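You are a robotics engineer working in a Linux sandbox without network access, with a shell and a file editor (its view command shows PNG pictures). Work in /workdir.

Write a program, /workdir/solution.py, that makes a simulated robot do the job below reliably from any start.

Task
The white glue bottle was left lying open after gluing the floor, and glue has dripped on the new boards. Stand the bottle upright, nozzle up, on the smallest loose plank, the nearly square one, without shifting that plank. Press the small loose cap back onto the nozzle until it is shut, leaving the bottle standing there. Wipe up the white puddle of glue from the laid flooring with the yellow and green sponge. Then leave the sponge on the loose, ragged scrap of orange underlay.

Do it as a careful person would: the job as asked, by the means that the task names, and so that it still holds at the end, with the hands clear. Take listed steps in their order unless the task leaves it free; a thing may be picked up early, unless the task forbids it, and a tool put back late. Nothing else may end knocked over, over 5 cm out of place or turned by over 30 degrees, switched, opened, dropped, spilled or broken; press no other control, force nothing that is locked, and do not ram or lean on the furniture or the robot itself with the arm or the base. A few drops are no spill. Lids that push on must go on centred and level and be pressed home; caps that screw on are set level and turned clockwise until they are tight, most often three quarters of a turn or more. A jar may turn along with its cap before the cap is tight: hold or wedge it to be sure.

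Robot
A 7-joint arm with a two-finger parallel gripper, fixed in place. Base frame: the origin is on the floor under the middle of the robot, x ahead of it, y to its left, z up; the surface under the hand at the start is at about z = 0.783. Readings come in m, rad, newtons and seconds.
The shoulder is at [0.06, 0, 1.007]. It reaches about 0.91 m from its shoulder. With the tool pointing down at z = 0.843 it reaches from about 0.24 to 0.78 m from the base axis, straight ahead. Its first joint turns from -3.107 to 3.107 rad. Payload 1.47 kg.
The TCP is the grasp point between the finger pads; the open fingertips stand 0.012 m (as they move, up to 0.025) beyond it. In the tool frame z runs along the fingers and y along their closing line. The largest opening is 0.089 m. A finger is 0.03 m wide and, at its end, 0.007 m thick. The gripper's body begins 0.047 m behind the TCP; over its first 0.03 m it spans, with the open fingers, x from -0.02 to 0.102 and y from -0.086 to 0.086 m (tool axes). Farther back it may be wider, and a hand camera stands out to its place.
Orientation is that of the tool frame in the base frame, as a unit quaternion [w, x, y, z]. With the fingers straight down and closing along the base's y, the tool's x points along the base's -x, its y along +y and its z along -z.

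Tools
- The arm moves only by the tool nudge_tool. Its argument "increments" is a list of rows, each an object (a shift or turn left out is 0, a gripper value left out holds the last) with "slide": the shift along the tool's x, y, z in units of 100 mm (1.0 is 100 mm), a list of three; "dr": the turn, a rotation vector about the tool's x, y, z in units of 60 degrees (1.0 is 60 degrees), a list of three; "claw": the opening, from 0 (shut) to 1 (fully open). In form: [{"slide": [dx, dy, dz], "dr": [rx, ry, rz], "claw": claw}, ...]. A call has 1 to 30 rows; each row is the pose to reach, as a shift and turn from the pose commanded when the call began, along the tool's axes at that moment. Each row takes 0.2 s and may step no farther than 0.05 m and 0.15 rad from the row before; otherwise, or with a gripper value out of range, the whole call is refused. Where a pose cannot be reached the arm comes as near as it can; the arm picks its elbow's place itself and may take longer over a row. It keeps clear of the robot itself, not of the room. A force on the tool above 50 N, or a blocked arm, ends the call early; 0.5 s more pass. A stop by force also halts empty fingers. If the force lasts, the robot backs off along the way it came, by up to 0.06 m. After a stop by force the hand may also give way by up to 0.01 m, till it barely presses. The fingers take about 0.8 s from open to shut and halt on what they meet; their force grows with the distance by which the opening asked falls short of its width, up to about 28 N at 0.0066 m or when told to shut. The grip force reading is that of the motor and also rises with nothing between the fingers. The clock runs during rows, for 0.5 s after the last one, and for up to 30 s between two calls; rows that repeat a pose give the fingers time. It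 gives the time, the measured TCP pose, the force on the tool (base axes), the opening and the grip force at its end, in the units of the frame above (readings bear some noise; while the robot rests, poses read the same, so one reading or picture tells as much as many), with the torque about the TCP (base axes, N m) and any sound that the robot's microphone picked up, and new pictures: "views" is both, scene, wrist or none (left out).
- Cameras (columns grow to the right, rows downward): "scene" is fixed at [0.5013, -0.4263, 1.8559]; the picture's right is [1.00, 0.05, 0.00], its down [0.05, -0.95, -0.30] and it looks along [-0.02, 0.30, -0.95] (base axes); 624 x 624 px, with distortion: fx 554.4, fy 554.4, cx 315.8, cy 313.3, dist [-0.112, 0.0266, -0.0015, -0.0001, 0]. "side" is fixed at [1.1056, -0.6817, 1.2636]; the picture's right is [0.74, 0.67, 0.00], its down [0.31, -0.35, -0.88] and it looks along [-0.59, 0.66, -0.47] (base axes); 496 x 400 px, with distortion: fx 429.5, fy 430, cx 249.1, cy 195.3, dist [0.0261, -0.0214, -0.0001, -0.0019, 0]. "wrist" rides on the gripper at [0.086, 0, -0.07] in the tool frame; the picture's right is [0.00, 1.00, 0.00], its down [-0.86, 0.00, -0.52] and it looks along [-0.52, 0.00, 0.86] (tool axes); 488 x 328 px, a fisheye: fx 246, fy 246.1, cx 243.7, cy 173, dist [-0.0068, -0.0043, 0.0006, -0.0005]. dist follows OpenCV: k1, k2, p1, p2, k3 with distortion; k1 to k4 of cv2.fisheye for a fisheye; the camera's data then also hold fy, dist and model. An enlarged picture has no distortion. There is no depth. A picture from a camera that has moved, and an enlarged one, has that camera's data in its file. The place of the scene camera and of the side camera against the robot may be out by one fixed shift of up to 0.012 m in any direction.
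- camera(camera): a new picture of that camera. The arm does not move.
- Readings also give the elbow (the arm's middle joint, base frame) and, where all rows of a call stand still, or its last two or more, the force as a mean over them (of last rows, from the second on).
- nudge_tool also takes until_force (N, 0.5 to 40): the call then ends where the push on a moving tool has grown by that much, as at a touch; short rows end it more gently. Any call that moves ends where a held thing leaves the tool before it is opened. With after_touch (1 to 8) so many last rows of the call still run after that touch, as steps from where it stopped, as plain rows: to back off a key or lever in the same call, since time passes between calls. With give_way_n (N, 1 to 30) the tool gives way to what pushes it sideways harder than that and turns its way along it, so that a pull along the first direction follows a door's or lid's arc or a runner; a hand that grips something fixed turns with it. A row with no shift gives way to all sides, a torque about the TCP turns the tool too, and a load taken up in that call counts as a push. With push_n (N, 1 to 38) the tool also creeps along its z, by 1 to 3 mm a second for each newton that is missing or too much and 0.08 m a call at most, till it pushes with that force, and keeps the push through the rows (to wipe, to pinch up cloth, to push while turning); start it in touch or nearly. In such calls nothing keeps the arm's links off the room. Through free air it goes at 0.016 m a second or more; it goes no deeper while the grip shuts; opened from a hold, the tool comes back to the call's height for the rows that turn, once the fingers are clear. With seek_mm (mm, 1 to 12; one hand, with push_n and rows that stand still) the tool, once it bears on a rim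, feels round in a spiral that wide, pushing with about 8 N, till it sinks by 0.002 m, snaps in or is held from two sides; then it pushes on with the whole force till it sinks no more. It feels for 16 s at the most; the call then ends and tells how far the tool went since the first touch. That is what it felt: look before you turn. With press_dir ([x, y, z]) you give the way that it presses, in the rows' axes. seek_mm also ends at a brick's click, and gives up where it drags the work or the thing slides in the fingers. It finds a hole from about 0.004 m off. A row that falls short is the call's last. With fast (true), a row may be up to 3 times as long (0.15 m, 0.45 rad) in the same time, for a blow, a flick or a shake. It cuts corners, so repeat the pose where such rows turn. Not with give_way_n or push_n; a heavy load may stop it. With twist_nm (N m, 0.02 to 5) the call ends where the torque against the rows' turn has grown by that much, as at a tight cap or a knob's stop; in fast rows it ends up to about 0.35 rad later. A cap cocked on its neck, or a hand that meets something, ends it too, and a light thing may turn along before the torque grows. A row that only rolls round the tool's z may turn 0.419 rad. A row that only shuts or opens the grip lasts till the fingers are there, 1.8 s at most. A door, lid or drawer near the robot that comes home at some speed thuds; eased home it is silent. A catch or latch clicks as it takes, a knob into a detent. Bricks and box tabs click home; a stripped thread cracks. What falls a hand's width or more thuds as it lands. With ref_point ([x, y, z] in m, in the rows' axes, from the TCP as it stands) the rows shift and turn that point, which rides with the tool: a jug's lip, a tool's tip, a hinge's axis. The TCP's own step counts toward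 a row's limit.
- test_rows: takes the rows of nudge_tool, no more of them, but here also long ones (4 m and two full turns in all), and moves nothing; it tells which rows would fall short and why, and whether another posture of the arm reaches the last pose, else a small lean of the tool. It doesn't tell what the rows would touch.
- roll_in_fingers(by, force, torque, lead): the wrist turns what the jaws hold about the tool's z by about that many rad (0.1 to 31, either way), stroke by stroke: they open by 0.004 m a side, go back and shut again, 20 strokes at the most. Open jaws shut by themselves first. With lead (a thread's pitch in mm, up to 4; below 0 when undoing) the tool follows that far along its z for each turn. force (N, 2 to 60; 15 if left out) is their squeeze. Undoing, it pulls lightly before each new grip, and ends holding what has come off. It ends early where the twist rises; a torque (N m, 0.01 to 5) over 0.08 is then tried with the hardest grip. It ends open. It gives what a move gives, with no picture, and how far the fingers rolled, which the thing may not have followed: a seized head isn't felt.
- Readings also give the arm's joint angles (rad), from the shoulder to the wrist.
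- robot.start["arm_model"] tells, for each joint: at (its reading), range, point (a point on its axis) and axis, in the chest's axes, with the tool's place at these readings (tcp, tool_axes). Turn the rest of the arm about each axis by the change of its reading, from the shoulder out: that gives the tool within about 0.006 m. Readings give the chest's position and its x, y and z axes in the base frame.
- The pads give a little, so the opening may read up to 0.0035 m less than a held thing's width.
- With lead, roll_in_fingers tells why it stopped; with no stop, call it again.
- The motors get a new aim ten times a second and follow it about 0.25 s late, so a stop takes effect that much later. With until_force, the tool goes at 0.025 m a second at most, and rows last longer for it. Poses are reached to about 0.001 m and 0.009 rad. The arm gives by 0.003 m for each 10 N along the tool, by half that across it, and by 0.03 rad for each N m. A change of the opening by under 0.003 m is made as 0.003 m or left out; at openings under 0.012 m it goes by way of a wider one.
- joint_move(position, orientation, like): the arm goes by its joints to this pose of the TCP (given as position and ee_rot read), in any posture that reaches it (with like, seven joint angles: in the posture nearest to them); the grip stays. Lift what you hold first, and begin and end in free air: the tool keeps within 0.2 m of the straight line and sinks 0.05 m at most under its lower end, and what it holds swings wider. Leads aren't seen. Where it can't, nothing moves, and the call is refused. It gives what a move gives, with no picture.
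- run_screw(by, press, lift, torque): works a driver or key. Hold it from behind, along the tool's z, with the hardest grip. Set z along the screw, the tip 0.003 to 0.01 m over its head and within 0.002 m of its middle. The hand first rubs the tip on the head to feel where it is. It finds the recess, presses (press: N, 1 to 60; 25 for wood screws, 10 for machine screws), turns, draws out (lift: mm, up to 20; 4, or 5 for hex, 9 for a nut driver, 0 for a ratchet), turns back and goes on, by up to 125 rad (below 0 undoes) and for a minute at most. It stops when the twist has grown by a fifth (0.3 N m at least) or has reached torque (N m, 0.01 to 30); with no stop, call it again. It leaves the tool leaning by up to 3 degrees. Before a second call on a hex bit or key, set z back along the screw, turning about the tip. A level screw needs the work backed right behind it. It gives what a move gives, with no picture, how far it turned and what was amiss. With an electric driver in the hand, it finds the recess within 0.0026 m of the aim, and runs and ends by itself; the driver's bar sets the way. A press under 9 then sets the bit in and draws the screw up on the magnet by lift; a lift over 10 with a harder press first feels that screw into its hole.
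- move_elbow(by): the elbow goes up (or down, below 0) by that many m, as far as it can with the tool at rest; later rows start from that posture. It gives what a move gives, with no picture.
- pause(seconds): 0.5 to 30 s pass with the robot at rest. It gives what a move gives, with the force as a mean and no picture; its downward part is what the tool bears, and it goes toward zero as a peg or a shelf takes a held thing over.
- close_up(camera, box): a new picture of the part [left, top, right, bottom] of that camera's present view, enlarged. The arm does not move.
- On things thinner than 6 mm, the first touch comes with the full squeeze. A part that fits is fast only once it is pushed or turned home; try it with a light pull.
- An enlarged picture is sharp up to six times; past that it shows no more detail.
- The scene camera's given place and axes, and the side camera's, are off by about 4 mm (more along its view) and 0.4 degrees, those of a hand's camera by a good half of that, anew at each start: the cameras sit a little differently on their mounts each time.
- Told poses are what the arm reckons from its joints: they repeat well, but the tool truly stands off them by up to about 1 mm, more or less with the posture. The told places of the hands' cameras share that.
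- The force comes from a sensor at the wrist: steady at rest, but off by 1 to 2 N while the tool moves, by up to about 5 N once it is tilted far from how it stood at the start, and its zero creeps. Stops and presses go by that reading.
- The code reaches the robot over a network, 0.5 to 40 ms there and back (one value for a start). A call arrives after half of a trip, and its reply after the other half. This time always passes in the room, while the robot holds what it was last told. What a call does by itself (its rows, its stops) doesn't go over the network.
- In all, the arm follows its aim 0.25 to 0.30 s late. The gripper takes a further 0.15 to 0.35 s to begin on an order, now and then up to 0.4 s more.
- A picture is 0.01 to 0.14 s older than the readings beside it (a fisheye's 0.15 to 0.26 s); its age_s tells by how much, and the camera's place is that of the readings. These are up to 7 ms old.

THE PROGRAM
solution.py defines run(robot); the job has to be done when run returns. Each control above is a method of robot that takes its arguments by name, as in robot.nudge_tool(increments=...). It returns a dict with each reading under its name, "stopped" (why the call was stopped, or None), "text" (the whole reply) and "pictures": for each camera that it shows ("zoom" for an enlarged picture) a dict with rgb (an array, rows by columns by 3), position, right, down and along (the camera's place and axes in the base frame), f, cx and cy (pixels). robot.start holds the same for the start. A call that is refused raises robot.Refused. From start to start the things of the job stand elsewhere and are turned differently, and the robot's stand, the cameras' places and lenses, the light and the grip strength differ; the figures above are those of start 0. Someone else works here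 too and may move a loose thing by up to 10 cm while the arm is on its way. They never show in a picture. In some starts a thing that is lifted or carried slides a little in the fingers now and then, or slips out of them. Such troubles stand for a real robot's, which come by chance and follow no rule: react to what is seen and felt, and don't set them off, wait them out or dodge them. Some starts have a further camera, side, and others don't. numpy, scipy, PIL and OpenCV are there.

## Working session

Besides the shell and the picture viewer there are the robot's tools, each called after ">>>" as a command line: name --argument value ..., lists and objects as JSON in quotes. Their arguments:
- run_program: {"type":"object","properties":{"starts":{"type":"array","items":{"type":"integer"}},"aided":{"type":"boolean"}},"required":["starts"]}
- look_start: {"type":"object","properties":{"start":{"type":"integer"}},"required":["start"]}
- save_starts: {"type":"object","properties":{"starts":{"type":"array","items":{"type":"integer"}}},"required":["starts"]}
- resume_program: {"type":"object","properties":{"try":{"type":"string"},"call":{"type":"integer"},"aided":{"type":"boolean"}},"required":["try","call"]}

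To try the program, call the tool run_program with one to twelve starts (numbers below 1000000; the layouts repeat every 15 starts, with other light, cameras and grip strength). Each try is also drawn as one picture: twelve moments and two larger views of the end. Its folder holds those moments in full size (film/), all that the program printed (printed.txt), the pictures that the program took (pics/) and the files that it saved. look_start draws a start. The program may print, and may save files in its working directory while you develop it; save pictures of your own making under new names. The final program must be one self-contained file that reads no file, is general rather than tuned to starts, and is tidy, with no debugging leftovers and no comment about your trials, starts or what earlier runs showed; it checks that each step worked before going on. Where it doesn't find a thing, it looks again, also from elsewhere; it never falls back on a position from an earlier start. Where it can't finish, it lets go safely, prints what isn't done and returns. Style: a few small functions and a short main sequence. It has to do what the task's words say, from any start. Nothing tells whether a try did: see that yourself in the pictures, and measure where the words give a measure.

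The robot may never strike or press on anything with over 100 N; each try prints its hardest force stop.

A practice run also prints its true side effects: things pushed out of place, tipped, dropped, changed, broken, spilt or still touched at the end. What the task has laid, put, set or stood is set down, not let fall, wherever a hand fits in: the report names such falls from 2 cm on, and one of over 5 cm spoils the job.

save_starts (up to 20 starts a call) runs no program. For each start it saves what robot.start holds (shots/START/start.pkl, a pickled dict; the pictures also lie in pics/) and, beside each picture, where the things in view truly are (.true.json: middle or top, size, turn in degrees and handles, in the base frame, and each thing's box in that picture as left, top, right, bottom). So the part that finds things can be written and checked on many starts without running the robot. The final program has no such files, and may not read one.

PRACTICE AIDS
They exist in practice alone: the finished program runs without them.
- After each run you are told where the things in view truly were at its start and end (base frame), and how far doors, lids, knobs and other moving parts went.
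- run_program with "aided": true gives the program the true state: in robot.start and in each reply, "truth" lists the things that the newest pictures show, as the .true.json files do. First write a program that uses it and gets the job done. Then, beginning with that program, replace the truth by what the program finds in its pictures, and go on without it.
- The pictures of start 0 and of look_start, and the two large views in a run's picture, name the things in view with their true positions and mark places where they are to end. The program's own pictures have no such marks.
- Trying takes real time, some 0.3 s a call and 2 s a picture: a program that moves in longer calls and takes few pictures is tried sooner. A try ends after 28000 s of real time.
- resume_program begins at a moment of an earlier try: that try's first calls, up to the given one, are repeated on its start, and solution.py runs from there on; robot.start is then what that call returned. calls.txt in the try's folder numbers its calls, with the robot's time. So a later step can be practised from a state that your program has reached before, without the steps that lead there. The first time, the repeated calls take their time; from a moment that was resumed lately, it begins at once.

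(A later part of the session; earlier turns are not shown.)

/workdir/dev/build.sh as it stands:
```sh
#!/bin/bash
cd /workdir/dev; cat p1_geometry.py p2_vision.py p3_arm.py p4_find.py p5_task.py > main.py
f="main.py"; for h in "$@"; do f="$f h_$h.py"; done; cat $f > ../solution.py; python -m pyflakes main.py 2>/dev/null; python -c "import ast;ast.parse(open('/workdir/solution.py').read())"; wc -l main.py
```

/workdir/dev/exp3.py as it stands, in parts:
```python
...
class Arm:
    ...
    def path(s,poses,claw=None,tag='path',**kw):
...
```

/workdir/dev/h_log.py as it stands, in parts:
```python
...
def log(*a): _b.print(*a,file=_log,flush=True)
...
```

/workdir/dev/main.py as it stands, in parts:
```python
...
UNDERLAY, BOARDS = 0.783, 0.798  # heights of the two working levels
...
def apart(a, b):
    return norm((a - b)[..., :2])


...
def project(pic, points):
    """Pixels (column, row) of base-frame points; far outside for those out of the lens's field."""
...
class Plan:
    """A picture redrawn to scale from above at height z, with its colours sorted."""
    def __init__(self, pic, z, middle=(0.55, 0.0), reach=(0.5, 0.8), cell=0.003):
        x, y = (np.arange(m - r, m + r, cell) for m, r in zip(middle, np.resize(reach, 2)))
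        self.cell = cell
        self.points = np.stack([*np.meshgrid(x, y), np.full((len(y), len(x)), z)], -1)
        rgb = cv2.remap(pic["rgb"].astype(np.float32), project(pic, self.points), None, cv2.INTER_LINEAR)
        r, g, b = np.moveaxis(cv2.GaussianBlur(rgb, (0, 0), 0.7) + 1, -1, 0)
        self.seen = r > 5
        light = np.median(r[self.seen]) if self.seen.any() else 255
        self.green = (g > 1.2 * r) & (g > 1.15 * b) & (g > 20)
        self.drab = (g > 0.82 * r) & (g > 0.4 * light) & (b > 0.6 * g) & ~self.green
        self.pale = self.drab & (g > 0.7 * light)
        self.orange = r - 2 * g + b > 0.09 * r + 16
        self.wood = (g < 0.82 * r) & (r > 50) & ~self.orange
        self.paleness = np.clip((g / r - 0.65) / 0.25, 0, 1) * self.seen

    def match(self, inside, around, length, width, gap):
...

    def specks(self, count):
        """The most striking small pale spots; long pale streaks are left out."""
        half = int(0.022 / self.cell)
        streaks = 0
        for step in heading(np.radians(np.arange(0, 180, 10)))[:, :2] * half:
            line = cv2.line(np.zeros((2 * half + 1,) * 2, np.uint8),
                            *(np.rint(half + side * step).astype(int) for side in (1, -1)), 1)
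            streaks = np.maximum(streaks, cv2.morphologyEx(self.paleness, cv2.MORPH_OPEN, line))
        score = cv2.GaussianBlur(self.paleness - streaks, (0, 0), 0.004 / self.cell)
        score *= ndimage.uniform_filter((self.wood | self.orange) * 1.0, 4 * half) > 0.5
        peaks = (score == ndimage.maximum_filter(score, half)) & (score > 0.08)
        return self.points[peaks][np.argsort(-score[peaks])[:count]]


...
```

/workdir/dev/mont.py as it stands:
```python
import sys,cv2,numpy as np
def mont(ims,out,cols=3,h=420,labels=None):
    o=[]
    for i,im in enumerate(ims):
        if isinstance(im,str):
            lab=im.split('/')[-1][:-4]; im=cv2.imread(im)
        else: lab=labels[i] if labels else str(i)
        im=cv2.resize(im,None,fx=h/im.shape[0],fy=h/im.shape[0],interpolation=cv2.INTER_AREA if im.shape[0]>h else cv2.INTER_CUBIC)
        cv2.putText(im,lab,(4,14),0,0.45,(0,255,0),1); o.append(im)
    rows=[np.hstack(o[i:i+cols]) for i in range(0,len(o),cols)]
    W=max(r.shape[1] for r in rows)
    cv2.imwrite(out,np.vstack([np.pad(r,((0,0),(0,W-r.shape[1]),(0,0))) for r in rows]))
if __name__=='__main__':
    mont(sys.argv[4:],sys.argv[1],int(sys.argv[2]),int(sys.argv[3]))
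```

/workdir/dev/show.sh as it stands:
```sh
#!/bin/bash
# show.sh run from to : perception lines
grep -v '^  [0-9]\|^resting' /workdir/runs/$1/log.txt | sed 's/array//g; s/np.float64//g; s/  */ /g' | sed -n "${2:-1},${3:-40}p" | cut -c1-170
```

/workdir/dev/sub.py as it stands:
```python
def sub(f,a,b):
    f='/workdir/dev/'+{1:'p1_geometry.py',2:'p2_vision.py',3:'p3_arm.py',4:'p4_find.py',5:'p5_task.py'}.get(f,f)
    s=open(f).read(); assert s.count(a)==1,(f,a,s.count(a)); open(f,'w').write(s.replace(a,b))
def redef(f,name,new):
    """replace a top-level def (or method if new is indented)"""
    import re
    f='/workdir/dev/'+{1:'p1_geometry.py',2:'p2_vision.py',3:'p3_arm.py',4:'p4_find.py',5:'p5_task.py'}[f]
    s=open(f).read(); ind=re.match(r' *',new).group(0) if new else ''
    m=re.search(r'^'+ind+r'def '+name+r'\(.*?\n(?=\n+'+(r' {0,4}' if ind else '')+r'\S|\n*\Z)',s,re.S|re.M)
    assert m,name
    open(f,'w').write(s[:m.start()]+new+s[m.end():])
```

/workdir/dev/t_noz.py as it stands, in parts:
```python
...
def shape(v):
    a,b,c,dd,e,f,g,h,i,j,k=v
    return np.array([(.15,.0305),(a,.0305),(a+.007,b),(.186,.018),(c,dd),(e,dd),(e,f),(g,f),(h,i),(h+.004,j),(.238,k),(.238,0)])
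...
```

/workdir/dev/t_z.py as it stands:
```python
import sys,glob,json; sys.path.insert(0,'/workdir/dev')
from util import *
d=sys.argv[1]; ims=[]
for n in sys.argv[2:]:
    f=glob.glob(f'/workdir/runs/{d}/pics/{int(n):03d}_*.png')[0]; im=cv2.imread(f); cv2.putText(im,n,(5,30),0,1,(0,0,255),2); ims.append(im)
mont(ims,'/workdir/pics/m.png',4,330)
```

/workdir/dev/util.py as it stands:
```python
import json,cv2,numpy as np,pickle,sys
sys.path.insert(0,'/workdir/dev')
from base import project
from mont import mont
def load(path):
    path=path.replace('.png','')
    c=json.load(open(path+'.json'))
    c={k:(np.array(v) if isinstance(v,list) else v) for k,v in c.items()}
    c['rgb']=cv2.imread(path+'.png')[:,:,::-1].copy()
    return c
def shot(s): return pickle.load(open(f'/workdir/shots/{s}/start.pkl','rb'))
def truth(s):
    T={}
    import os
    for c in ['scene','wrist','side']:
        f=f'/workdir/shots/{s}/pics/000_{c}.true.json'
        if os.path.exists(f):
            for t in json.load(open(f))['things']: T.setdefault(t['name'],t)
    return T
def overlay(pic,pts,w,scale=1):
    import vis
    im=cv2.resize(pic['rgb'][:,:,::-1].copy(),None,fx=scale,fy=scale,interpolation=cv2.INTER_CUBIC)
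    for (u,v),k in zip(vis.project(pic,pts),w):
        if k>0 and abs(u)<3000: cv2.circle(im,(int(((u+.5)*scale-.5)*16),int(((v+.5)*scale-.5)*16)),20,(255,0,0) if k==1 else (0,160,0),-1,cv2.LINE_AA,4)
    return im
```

View /workdir/runs/014_start102/film.png

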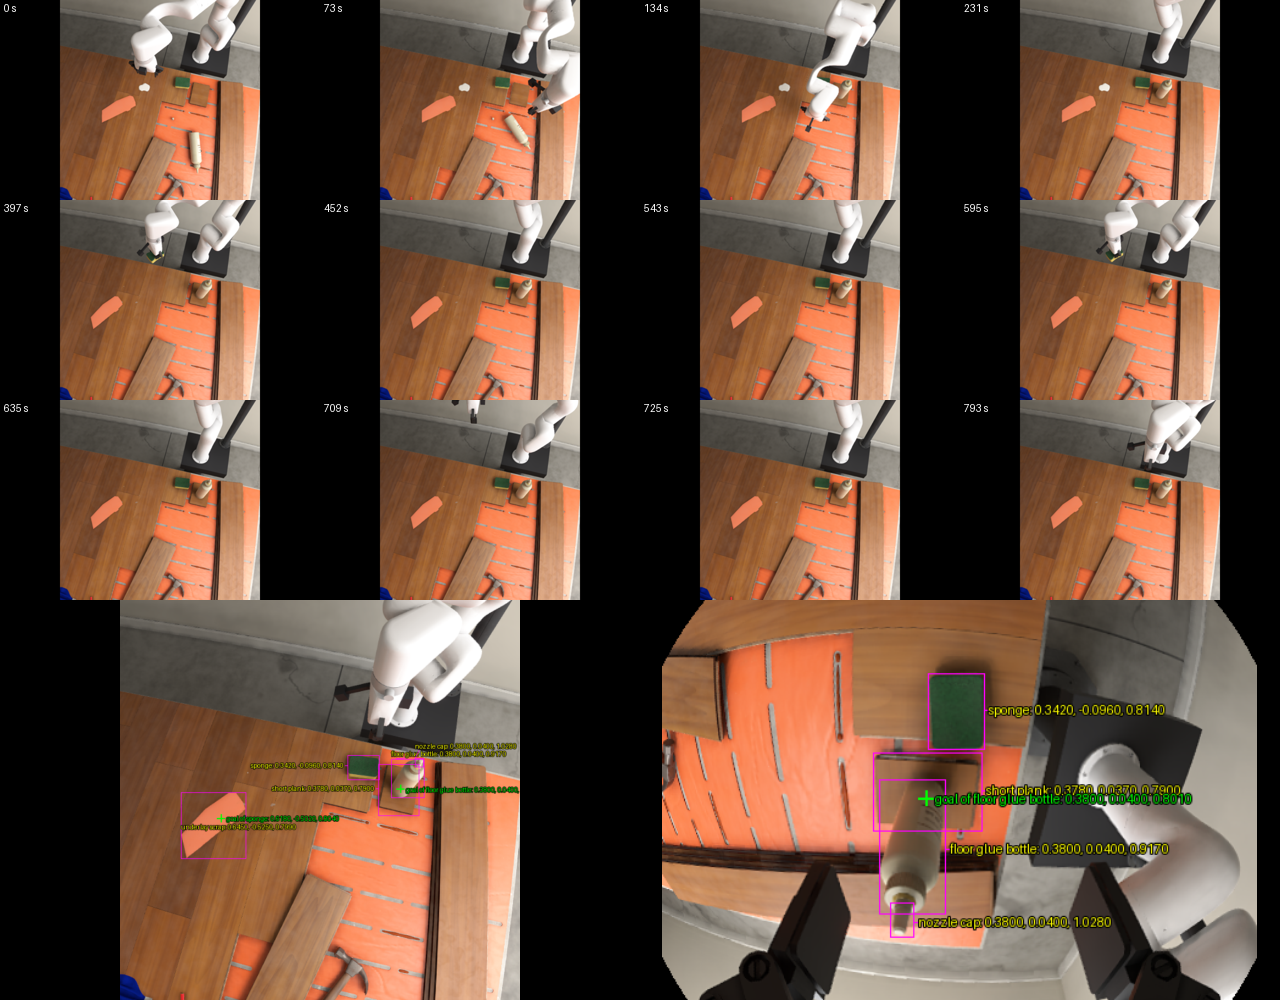

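```bash
cd /workdir; grep -n -A44 'glue_left .277' runs/014_start102/log.txt | cut -c1-150 | sed 's/ q \[.*\] F/ F/' | awk 'NR%1==0' | head -46; ls runs/014_start102/pics | grep png | sed -n '48,75p' | tr '\n' ' '
```

```text
189:glue_left [277s] 3335 
190-  195 nudge 268.5 [0.4009, -0.2461, 0.9876] F [-0.1, -0.2, 0.2] 0.048 5.3   
191-  196 nudge 270.1 [0.3994, -0.2465, 0.8506] F [-0.3, -0.4, 0.3] 0.048 4.9   
192-  197 nudge 271.7 [0.4001, -0.2462, 0.8387] F [-0.2, -0.3, 1.8] 0.0483 5.9 {'until_force': 3} stopped in r
193-  198 nudge 277.7 [0.4143, -0.302, 0.8326] F [-0.7, 3.6, 6.7] 0.0493 7.0 {'push_n': 7}  
194-  199 nudge 283.9 [0.4272, -0.3603, 0.8325] F [-0.6, 3.4, 7.1] 0.0493 7.7 {'push_n': 7}  
195-  200 nudge 289.9 [0.4404, -0.4176, 0.8325] F [-0.8, 3.6, 6.6] 0.0493 7.4 {'push_n': 7}  
196-  201 nudge 291.9 [0.4395, -0.42, 0.8492] F [-0.1, -0.2, 0.1] 0.048 5.3   
197-  202 nudge 292.7 [0.4215, -0.4211, 0.8487] F [0.1, -0.4, 0.0] 0.048 5.0   
198-  203 nudge 293.5 [0.4216, -0.4225, 0.8514] F [0.0, -0.3, 0.1] 0.048 5.3   
199-  204 nudge 295.3 [0.4218, -0.4229, 0.8384] F [-0.2, 0.1, 2.1] 0.0483 5.6 {'until_force': 3} stopped in ro
200-  205 nudge 301.5 [0.4089, -0.3684, 0.8323] F [0.9, -4.5, 6.7] 0.0493 7.2 {'push_n': 7}  
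201-  206 nudge 307.9 [0.3941, -0.3071, 0.8322] F [0.8, -4.6, 7.1] 0.0493 6.8 {'push_n': 7}  
202-  207 nudge 313.9 [0.3815, -0.251, 0.8326] F [0.8, -4.4, 6.7] 0.0493 6.9 {'push_n': 7}  
203-  208 nudge 315.1 [0.3796, -0.248, 0.8483] F [-0.1, -0.4, 0.1] 0.048 5.1   
204-  209 nudge 316.1 [0.4202, -0.2415, 0.8478] F [0.0, -0.2, 0.2] 0.048 5.3   
205-  210 nudge 316.9 [0.4205, -0.2423, 0.8516] F [-0.1, -0.4, 0.2] 0.048 4.9   
206-  211 nudge 318.6 [0.4204, -0.2423, 0.8383] F [0.0, 0.0, 2.1] 0.0483 5.9 {'until_force': 3} stopped in row
207-  212 nudge 324.6 [0.4334, -0.2966, 0.8324] F [-0.6, 4.0, 7.1] 0.0493 6.7 {'push_n': 7}  
208-  213 nudge 330.8 [0.4471, -0.3558, 0.8324] F [-0.9, 3.5, 6.6] 0.0493 7.3 {'push_n': 7}  
209-  214 nudge 336.8 [0.4602, -0.413, 0.8329] F [-1.0, 3.5, 6.4] 0.0493 6.6 {'push_n': 7}  
210-  215 nudge 338.0 [0.4591, -0.4143, 0.8486] F [0.0, -0.4, 0.1] 0.048 5.4   
211-  216 nudge 338.8 [0.4413, -0.4168, 0.8487] F [0.2, -0.3, 0.0] 0.048 5.2   
212-  217 nudge 339.6 [0.4397, -0.4175, 0.851] F [0.1, -0.2, -0.2] 0.048 4.8   
213-  218 nudge 341.3 [0.4408, -0.4184, 0.8387] F [-0.1, -0.2, 1.8] 0.0483 5.8 {'until_force': 3} stopped in r
214-  219 nudge 347.6 [0.4277, -0.3636, 0.8327] F [0.9, -4.5, 6.4] 0.0493 6.9 {'push_n': 7}  
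215-  220 nudge 354.0 [0.4139, -0.3032, 0.8322] F [1.3, -4.6, 7.0] 0.0493 7.1 {'push_n': 7}  
216-  221 nudge 360.0 [0.4007, -0.2459, 0.8321] F [1.1, -4.5, 6.7] 0.0493 7.1 {'push_n': 7}  
217-  222 nudge 361.2 [0.3995, -0.2427, 0.8479] F [0.2, -0.2, -0.1] 0.048 5.2   
218-  223 nudge 363.0 [0.4228, -0.3509, 0.9877] F [0.0, -0.4, 0.1] 0.048 5.6   
219-  225 nudge 364.2 [0.4039, -0.2717, 0.9876] F [0.3, -0.2, 0.1] 0.048 5.0   
220-  227 nudge 365.4 [0.3844, -0.1951, 0.9883] F [0.0, -0.3, -0.1] 0.048 5.0   
221-glue_left [456s] 76 
222-  229 nudge 367.2 [0.4812, -0.2925, 0.9876] F [0.3, -0.2, 0.1] 0.048 5.2   
223-  230 nudge 368.9 [0.4809, -0.2923, 0.8514] F [0.4, -0.4, 0.4] 0.048 5.0   
224-  231 nudge 370.6 [0.482, -0.2925, 0.8383] F [-0.1, 0.0, 2.0] 0.0483 6.2 {'until_force': 3} stopped in row
225-  232 nudge 375.2 [0.4907, -0.3319, 0.8326] F [-0.5, 3.8, 6.6] 0.0493 7.1 {'push_n': 7}  
226-  233 nudge 380.0 [0.5006, -0.3745, 0.8326] F [-0.6, 3.7, 6.8] 0.0493 6.8 {'push_n': 7}  
227-  234 nudge 384.6 [0.5104, -0.4175, 0.8325] F [-0.7, 3.8, 6.5] 0.0493 6.8 {'push_n': 7}  
228-  235 nudge 385.8 [0.5088, -0.4194, 0.8487] F [0.3, -0.3, 0.1] 0.048 5.4   
229-  236 nudge 387.7 [0.4227, -0.3499, 0.9885] F [0.4, -0.2, 0.7] 0.048 5.0   
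230-  238 nudge 388.9 [0.4035, -0.2721, 0.9874] F [0.2, -0.2, 0.2] 0.048 4.6   
231-  240 nudge 390.1 [0.3857, -0.195, 0.9885] F [0.4, -0.3, 0.3] 0.048 4.8   
232-glue_left [496s] 0 
233-  242 nudge 393.6 [0.5629, -0.4194, 0.9666] F [0.0, -0.2, 0.4] 0.048 5.3   
182_scene.png 183_scene.png 184_zoom.png 189_wrist.png 190_zoom.png 191_wrist.png 192_zoom.png 198_scene.png 199_scene.png 204_wrist.png 211_wrist.png 219_wrist.png 221_wrist.png 223_wrist.png 258_wrist.png 260_wrist.png 262_wrist.png 272_wrist.png 274_wrist.png 276_wrist.png 278_wrist.png 281_scene.png 283_wrist.png 285_scene.png 287_wrist.png 289_scene.png 304_scene.png 305_scene.png 
```

```bash
cd /workdir; python dev/t_z.py 014_start102 221 258 260 262 274 278 283 287; grep -B3 -A6 'scrap_in .518' runs/014_start102/log.txt | cut -c1-150
```

```text
scrap_in [506s] (0.95, array([ 0.6323, -0.5322,  0.798 ]), np.float64(-0.5818093192141215)) err [-12.7  -7.2  -1. ] tilt 0
  246 nudge 401.4 [0.5669, -0.4868, 0.9589] q [-0.6, 0.5, -0.2, 1.5, 0.3, 0.8, -0.4] F [-0.2, -0.6, -0.4] 0.0483 4.7   
  248 nudge 405.5 [0.2353, -0.3037, 0.9574] q [-0.7, -0.4, -0.3, 2.5, -0.1, 1.1, -0.2] F [0.2, -0.3, 0.2] 0.0483 5.0   
scrap_in [518s] (0.95, array([ 0.6325, -0.5325,  0.798 ]), np.float64(-0.5871053221933792)) err [-12.5  -7.5  -1. ] tilt 0
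  250 nudge 409.8 [0.5661, -0.4886, 0.957] q [-0.6, 0.6, -0.2, 1.5, 0.3, 0.8, -0.4] F [0.0, -0.2, -0.2] 0.0483 4.7   
  252 nudge 413.1 [0.2337, -0.3038, 0.9566] q [-0.7, -0.4, -0.3, 2.5, -0.1, 1.1, -0.2] F [0.0, -0.3, 0.0] 0.0483 5.5   
scrap_in [528s] (0.95, array([ 0.6325, -0.5325,  0.798 ]), np.float64(-0.5871053221933792)) err [-12.5  -7.5  -1. ] tilt 0
PRINT Looking again: the scrap does not lie still
  254 nudge 415.3 [0.2343, -0.3041, 0.997] q [-0.7, -0.5, -0.3, 2.4, -0.1, 1.2, -0.2] F [-0.2, -0.4, 0.1] 0.0483 5.6   
  255 nudge 418.3 [0.3369, -0.0933, 0.9974] q [-0.6, -0.7, 0.2, 2.5, 0.2, 1.3, 1.0] F [0.0, -0.4, 0.3] 0.0483 5.3   
```

View /workdir/pics/m.png

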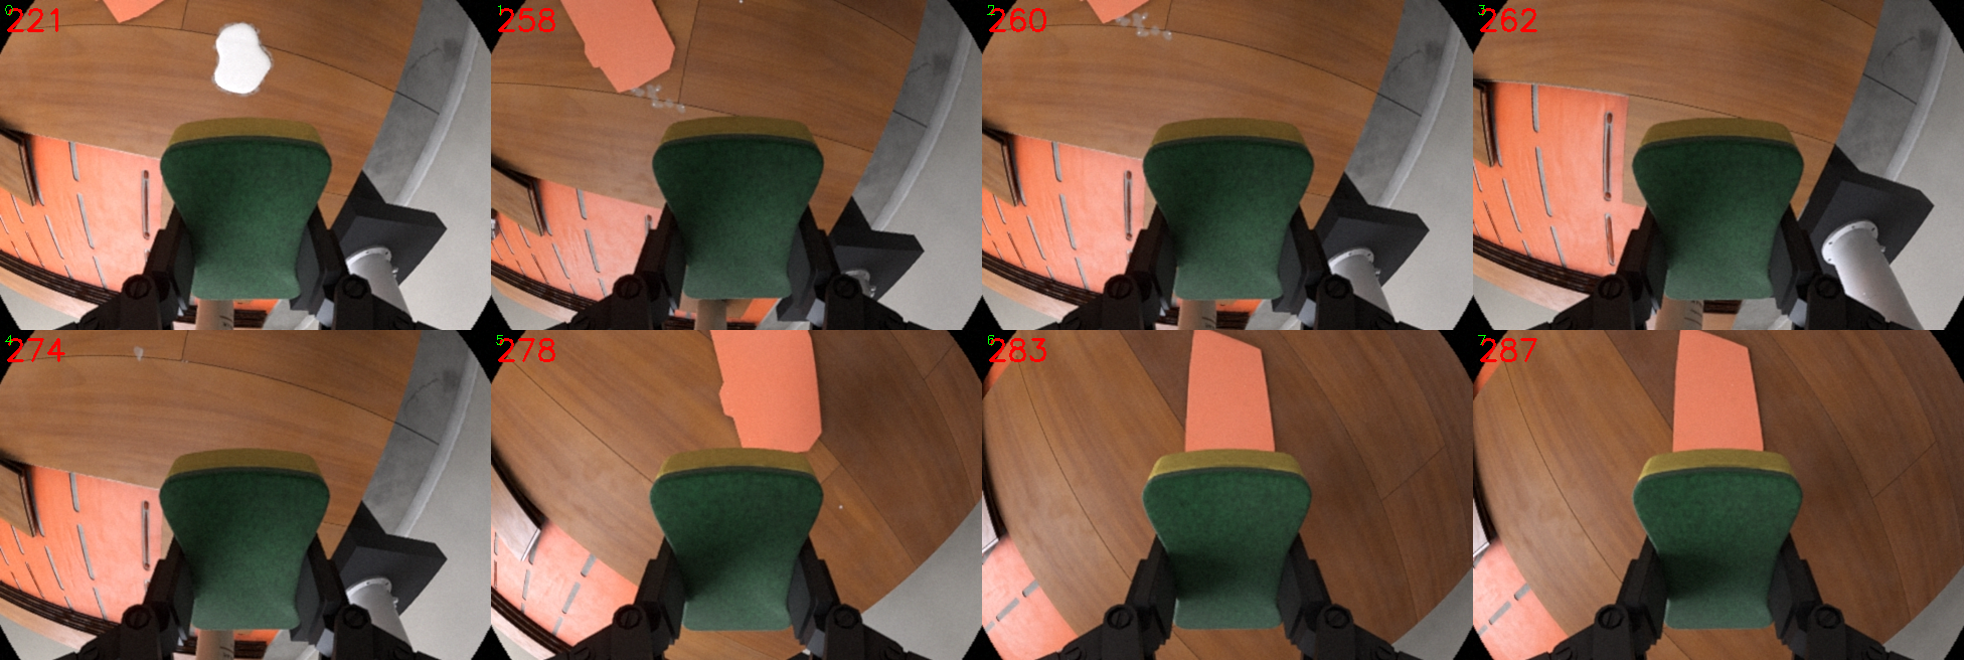

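```bash
cd /workdir; dev/show.sh 014_start104 1 200 | grep -v plank_in | cut -c1-140 | head -40; dev/show.sh 014_start106 1 200 | grep 'sponge' | head -5; grep -h glue_left runs/014*/log.txt | awk '{printf $3" "}'
```

```text
puddle_in [5s] (1.0, ([ 0.4555, -0.3299, 0.798 ]), (-1.3332234353526558)) 
bottle_in [20s] (0.66, ([0.6763, 0.0447, 0.8285]), ([0.9586, 0.2847, 0. ])) err [-9.6 0.6 15.5] tilt 90
bottle_near [23s] (0.53, ([0.6878, 0.0453, 0.8238]), ([ 0.9566, 0.2914, -0.0099])) err [1.6 2. 9.7] tilt 90
cap_in [31s] (0.72, ([ 0.6293, -0.1009, 0.783 ]), ([0., 0., 1.])) err [-0.7 -0.9 0.5] tilt 0
free_spot [31s] (0.03, ([ 0.593 , -0.014 , 0.8135]), ([0.6827, 0.7307, 0. ])) 
bottle_near [36s] (0.66, ([0.6843, 0.0433, 0.8131]), ([0.9571, 0.2897, 0.0075])) err [-1.8 -0.2 1. ] tilt 90
bottle_in [54s] (0.67, ([ 0.5846, -0.0097, 0.8285]), ([0.6889, 0.7249, 0. ])) err [-9.4 1.6 15.5] tilt 90
bottle_near [58s] (0.56, ([ 0.5939, -0.0109, 0.8201]), ([ 0.6888, 0.725 , -0.0003])) err [-0.2 0.3 7. ] tilt 90
CONFIRM FAILS bottle Solid(score=np.float32(0.49008352), foot=([ 0.6055, -0.0016, 0.8155]), axis=([0.6835, 0.7298, 0.0135]))
PRINT Looking again: the bottle is not where it was seen
bottle_in [83s] (0.68, ([ 0.5848, -0.0099, 0.8285]), ([0.6862, 0.7274, 0. ])) err [-9.5 1.6 15.5] tilt 90
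bottle_near [87s] (0.58, ([ 0.5943, -0.0105, 0.8197]), ([0.6891, 0.7247, 0.0012])) err [0.3 0.7 6.9] tilt 90
CONFIRM FAILS bottle Solid(score=np.float32(0.48455608), foot=([ 0.6038, -0.0012, 0.8153]), axis=([0.6852, 0.7283, 0.0095]))
PRINT Looking again: the bottle is not where it was seen
bottle_in [121s] (0.67, ([ 0.5849, -0.01 , 0.8285]), ([0.6862, 0.7274, 0. ])) err [-9.4 1.6 15.5] tilt 90
bottle_near [125s] (0.57, ([ 0.5918, -0.0117, 0.8197]), ([ 0.6904, 0.7234, -0.0018])) err [-2.1 -0.6 6.5] tilt 90
bottle_near [136s] (0.5, ([ 0.6037, -0.0017, 0.8165]), ([0.6844, 0.7291, 0.0058])) err [ 9.1 10. 4.2] tilt 90
bottle_in [158s] (0.66, ([0.416 , 0.0487, 0.798 ]), ([0., 0., 1.])) err [-14. 4.7 0. ] tilt 0
neck_near [162s] (0.6, ([0.428 , 0.0424, 0.798 ]), ([0., 0., 1.])) err [-2. -1.6 0. ] tilt 0
cap_on [163s] (0.2, ([0.4295, 0.0431, 1.0105]), ([0., 0., 1.])) err [-200.5 143.1 228. ] tilt 0
cap_in [182s] (0.61, ([ 0.4651, -0.0126, 0.8067]), ([-0.0034, -0.9968, -0.0797])) err [-165. 74. 9.6] tilt 0
PRINT Looking again: the hand cannot get there
bottle_in [194s] (0.66, ([0.416 , 0.0486, 0.798 ]), ([0., 0., 1.])) err [-14. 4.6 0. ] tilt 0
neck_near [198s] (0.55, ([0.428 , 0.0429, 0.798 ]), ([0., 0., 1.])) err [-2. -1.1 0. ] tilt 0
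cap_on [200s] (0.2, ([0.4295, 0.0433, 1.0105]), ([0., 0., 1.])) err [-200.5 143.3 228. ] tilt 0
cap_in [226s] (0.61, ([ 0.4673, -0.0126, 0.8067]), ([-0.0018, -0.9968, -0.0797])) err [-162.7 73.9 9.6] tilt 0
PRINT Looking again: the hand cannot get there
bottle_in [242s] (0.66, ([0.4159, 0.0487, 0.798 ]), ([0., 0., 1.])) err [-14.1 4.7 0. ] tilt 0
neck_near [246s] (0.57, ([0.4279, 0.043 , 0.798 ]), ([0., 0., 1.])) err [-2.1 -1. 0. ] tilt 0
cap_on [248s] (0.2, ([0.4294, 0.0433, 1.0105]), ([0., 0., 1.])) err [-200.6 143.3 228. ] tilt 0
cap_in [259s] (0.6, ([ 0.4651, -0.0126, 0.8067]), ([-0.0083, -0.9968, -0.0797])) err [-165.1 74. 9.6] tilt 0
PRINT Looking again: the hand cannot get there
bottle_in [269s] (0.67, ([0.4162, 0.0486, 0.798 ]), ([0., 0., 1.])) err [-13.8 4.6 0. ] tilt 0
neck_near [272s] (0.51, ([0.4282, 0.0426, 0.798 ]), ([0., 0., 1.])) err [-1.8 -1.4 0. ] tilt 0
cap_on [273s] (0.2, ([0.4297, 0.0431, 1.0105]), ([0., 0., 1.])) err [-200.3 143.1 228. ] tilt 0
cap_in [293s] (0.69, ([ 0.6176, -0.0974, 0.783 ]), ([0., 0., 1.])) err [-12.4 2.6 0.5] tilt 0
cap_in [301s] (0.69, ([ 0.6285, -0.1008, 0.783 ]), ([0., 0., 1.])) err [-1.5 -0.8 0.5] tilt 0
cap_in_hand [308s] (0.48, ([-0.0002, 0.0004, 0.0357]), ([ 0.0056, -0.0049, -1. ])) err [-0.8 -1.4 -0.2] tilt 0
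neck_near [311s] (0.56, ([0.4277, 0.0432, 0.798 ]), ([0., 0., 1.])) err [-2.3 -0.8 0. ] tilt 0
cap_in_hand [312s] (0.57, ([-0.0001, 0.0001, 0.0358]), ([-0.0074, -0.0032, -1. ])) err [-1.2 -1. -0.3] tilt 1
sponge_in [181s] (0.94, ([ 0.3844, -0.0209, 0.828 ]), (1.330771939699714)) err [ 1.4 1.1 14. ] tilt None
sponge_in [203s] (0.94, ([ 0.3835, -0.022 , 0.828 ]), (1.3089969389957472)) err [ 0.5 0. 14. ] tilt None
sponge_in [214s] (0.95, ([ 0.3844, -0.0213, 0.828 ]), (1.3089969389957472)) err [ 1.4 0.7 14. ] tilt None
PRINT Looking again: the sponge does not lie still
sponge_in [275s] (0.94, ([ 0.3845, -0.0209, 0.828 ]), (1.3486534967138621)) err [ 1.5 1.1 14. ] tilt None
3323 0 3367 0 3335 76 0 3152 0 3211 0 3423 302 0 
```

```bash
cd /workdir; cat > dev/t_glue.py <<'E'
import sys,time,glob,re; sys.path.insert(0,'/workdir/dev')
from util import load,shot,truth,overlay,mont
exec(open('/workdir/dev/main.py').read())
ims=[];labs=[]
for d in sorted(glob.glob(f'/workdir/runs/{sys.argv[1]}*')):
    L=open(d+'/log.txt').read()
    if 'glue_left' not in L: continue
    m=re.search(r'puddle_in.*?array\(\[(.*?)\]',L); c=np.array(eval(m.group(1)))
    W=[load(f) for f in sorted(glob.glob(d+'/pics/*_wrist.png'))]
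    W=[w for w in W if abs(w['position'][2]-BOARDS-.26)<.004 and apart(w['position'],c)<.16]
    for k in range(0,len(W)-2,3):
        if len(sys.argv)>2 and k+3<len(W)-2: continue
        out=np.zeros((280,280,3),np.uint8); bestv=np.full((280,280),9.)
        for w in W[k:k+3]:
            p=Plan(w,BOARDS,c[:2],0.14,0.001); uv=project(w,p.points)[:280,:280]
            rgb=cv2.remap(w['rgb'],uv,None,cv2.INTER_LINEAR); v=abs(uv[...,1]-60)/100; v[(uv[...,1]<1)|(uv[...,1]>112)]=9
            out[v<bestv]=rgb[v<bestv]; bestv=np.minimum(v,bestv)
        ims.append(out[::-1,:,::-1].copy()); labs.append(d[-3:]+f' {k//3}')
mont(ims,'/workdir/pics/m.png',6,250,labs)
E
python dev/t_glue.py 014; python - <<'E'
import sys,glob; sys.path.insert(0,'/workdir/dev')
from util import *
ims=[]
for f in sorted(glob.glob('/workdir/runs/014_start104/pics/*_zoom.png')):
    z=load(f)
    if z['position'][2]>1.5 and z['f']>4000: ims.append(f)
mont(ims[:8]+ims[-4:],'/workdir/pics/m2.png',6,200)
E
```

```text
(no output)
```

View /workdir/pics/m.png

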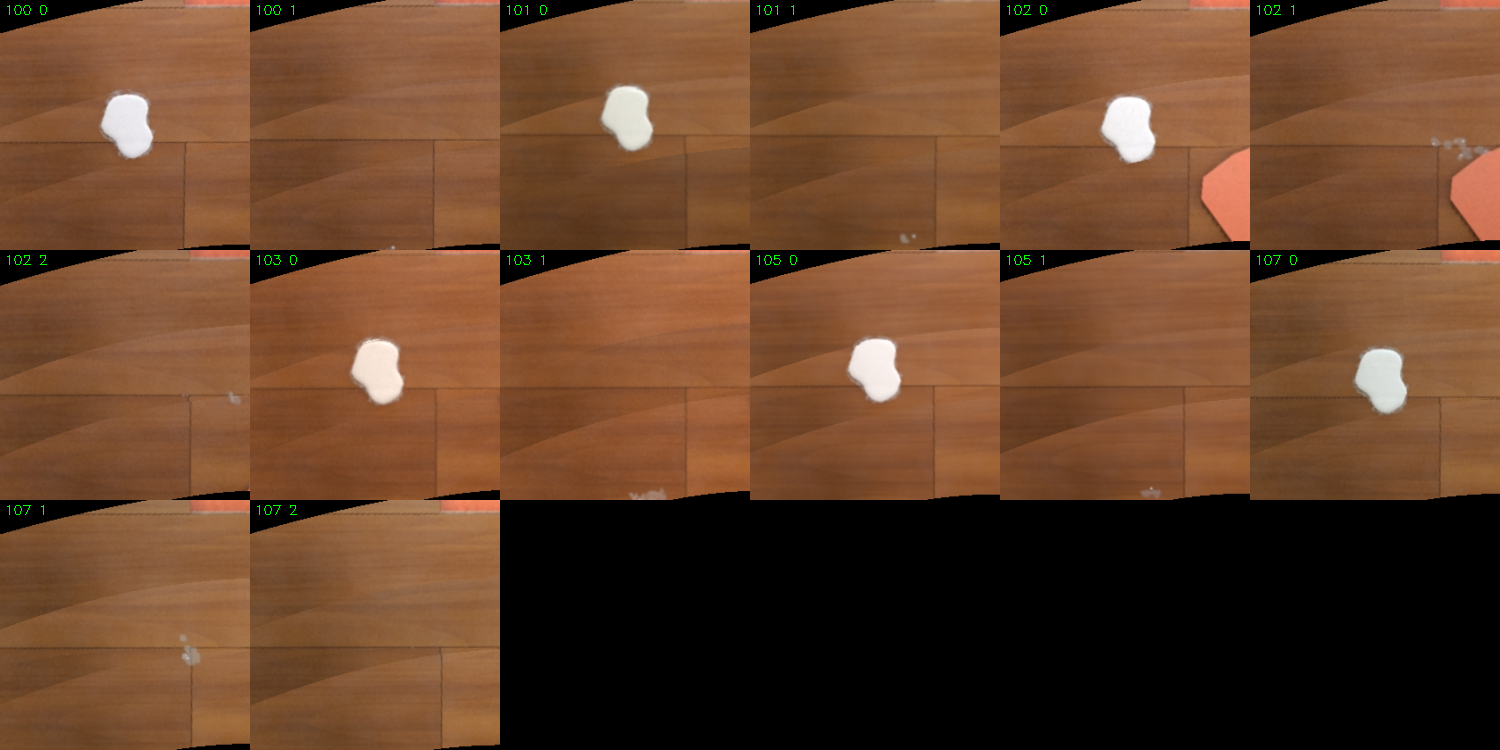

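View /workdir/pics/m2.png

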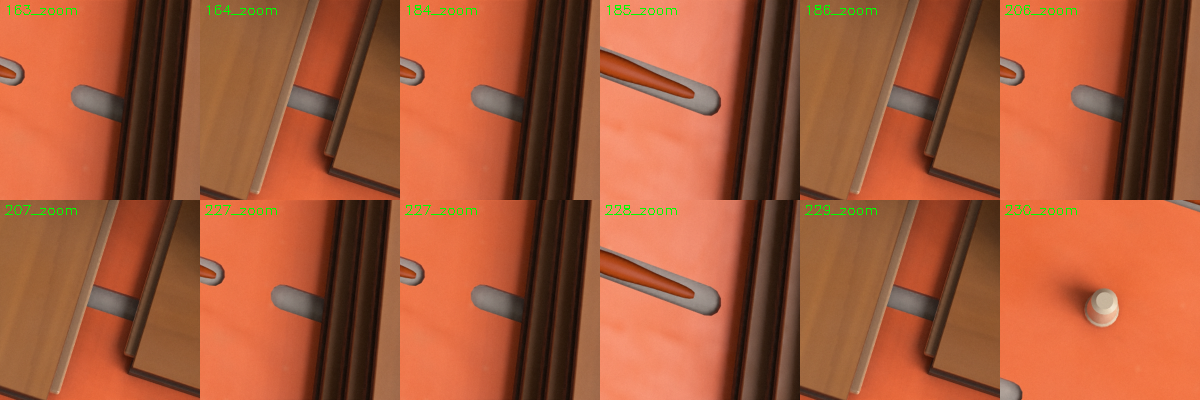

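```bash
cd /workdir/dev; python - <<'E'
from sub import *
sub(2,'''        self.paleness = np.clip((g / r - 0.65) / 0.25, 0, 1) * self.seen
''','''        self.tint = np.where(self.seen, g / r, 0)
        self.paleness = np.clip((self.tint - 0.65) / 0.25, 0, 1) * np.clip(g / light - 0.2, 0, 0.7) / 0.7
''')
sub(2,'''    def specks(self, count):''','''    def smears(self):
        """Where the boards are whiter than the wood round about."""
        tint = cv2.GaussianBlur(self.tint, (0, 0), 0.0015 / self.cell)
        size = int(0.11 / self.cell)
        bare = ndimage.median_filter(tint[::8, ::8], size // 4, mode="mirror")
        return tint - cv2.resize(bare, tint.shape[::-1]) > 0.055

    def specks(self, count):''')
E
./build.sh log; cat > t_glue2.py <<'E'
import sys,time,glob,re; sys.path.insert(0,'/workdir/dev')
from util import load,shot,truth,overlay,mont
exec(open('/workdir/dev/main.py').read())
ims=[];labs=[]
for d in sorted(glob.glob(f'/workdir/runs/{sys.argv[1]}*')):
    L=open(d+'/log.txt').read()
    if 'glue_left' not in L: continue
    m=re.search(r'puddle_in.*?array\(\[(.*?)\]',L); c=np.array(eval(m.group(1)))
    W=[load(f) for f in sorted(glob.glob(d+'/pics/*_wrist.png'))]
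    W=[w for w in W if abs(w['position'][2]-BOARDS-.26)<.004 and apart(w['position'],c)<.16]
    for k in range(0,len(W)-2,3):
        out=np.zeros((280,280,3),np.uint8); bestv=np.full((280,280),9.); n=0
        plans=[]
        for w in W[k:k+3]:
            p=Plan(w,BOARDS,c[:2],0.14,0.001); uv=project(w,p.points)[:280,:280]
            rgb=cv2.remap(w['rgb'],uv,None,cv2.INTER_LINEAR); v=abs(uv[...,1]-60)/100; v[(uv[...,1]<1)|(uv[...,1]>112)]=9
            out[v<bestv]=rgb[v<bestv]; bestv=np.minimum(v,bestv)
        r,g,b=np.moveaxis(cv2.GaussianBlur(out.astype(np.float32),(0,0),1.5)+1,-1,0); t=g/r; t=t-np.median(t); t[r<20]=0
        ims.append(np.dstack([np.clip(128+t*1200,0,255)]*3).astype(np.uint8)[::-1].copy()); ims[-1][(t>.055)[::-1]]=(0,0,255); labs.append(d[-3:]+f' {k//3} {(t>.055).sum()}')
mont(ims,'/workdir/pics/m.png',7,200,labs)
E
python t_glue2.py 014
```

```text
868 main.py
```

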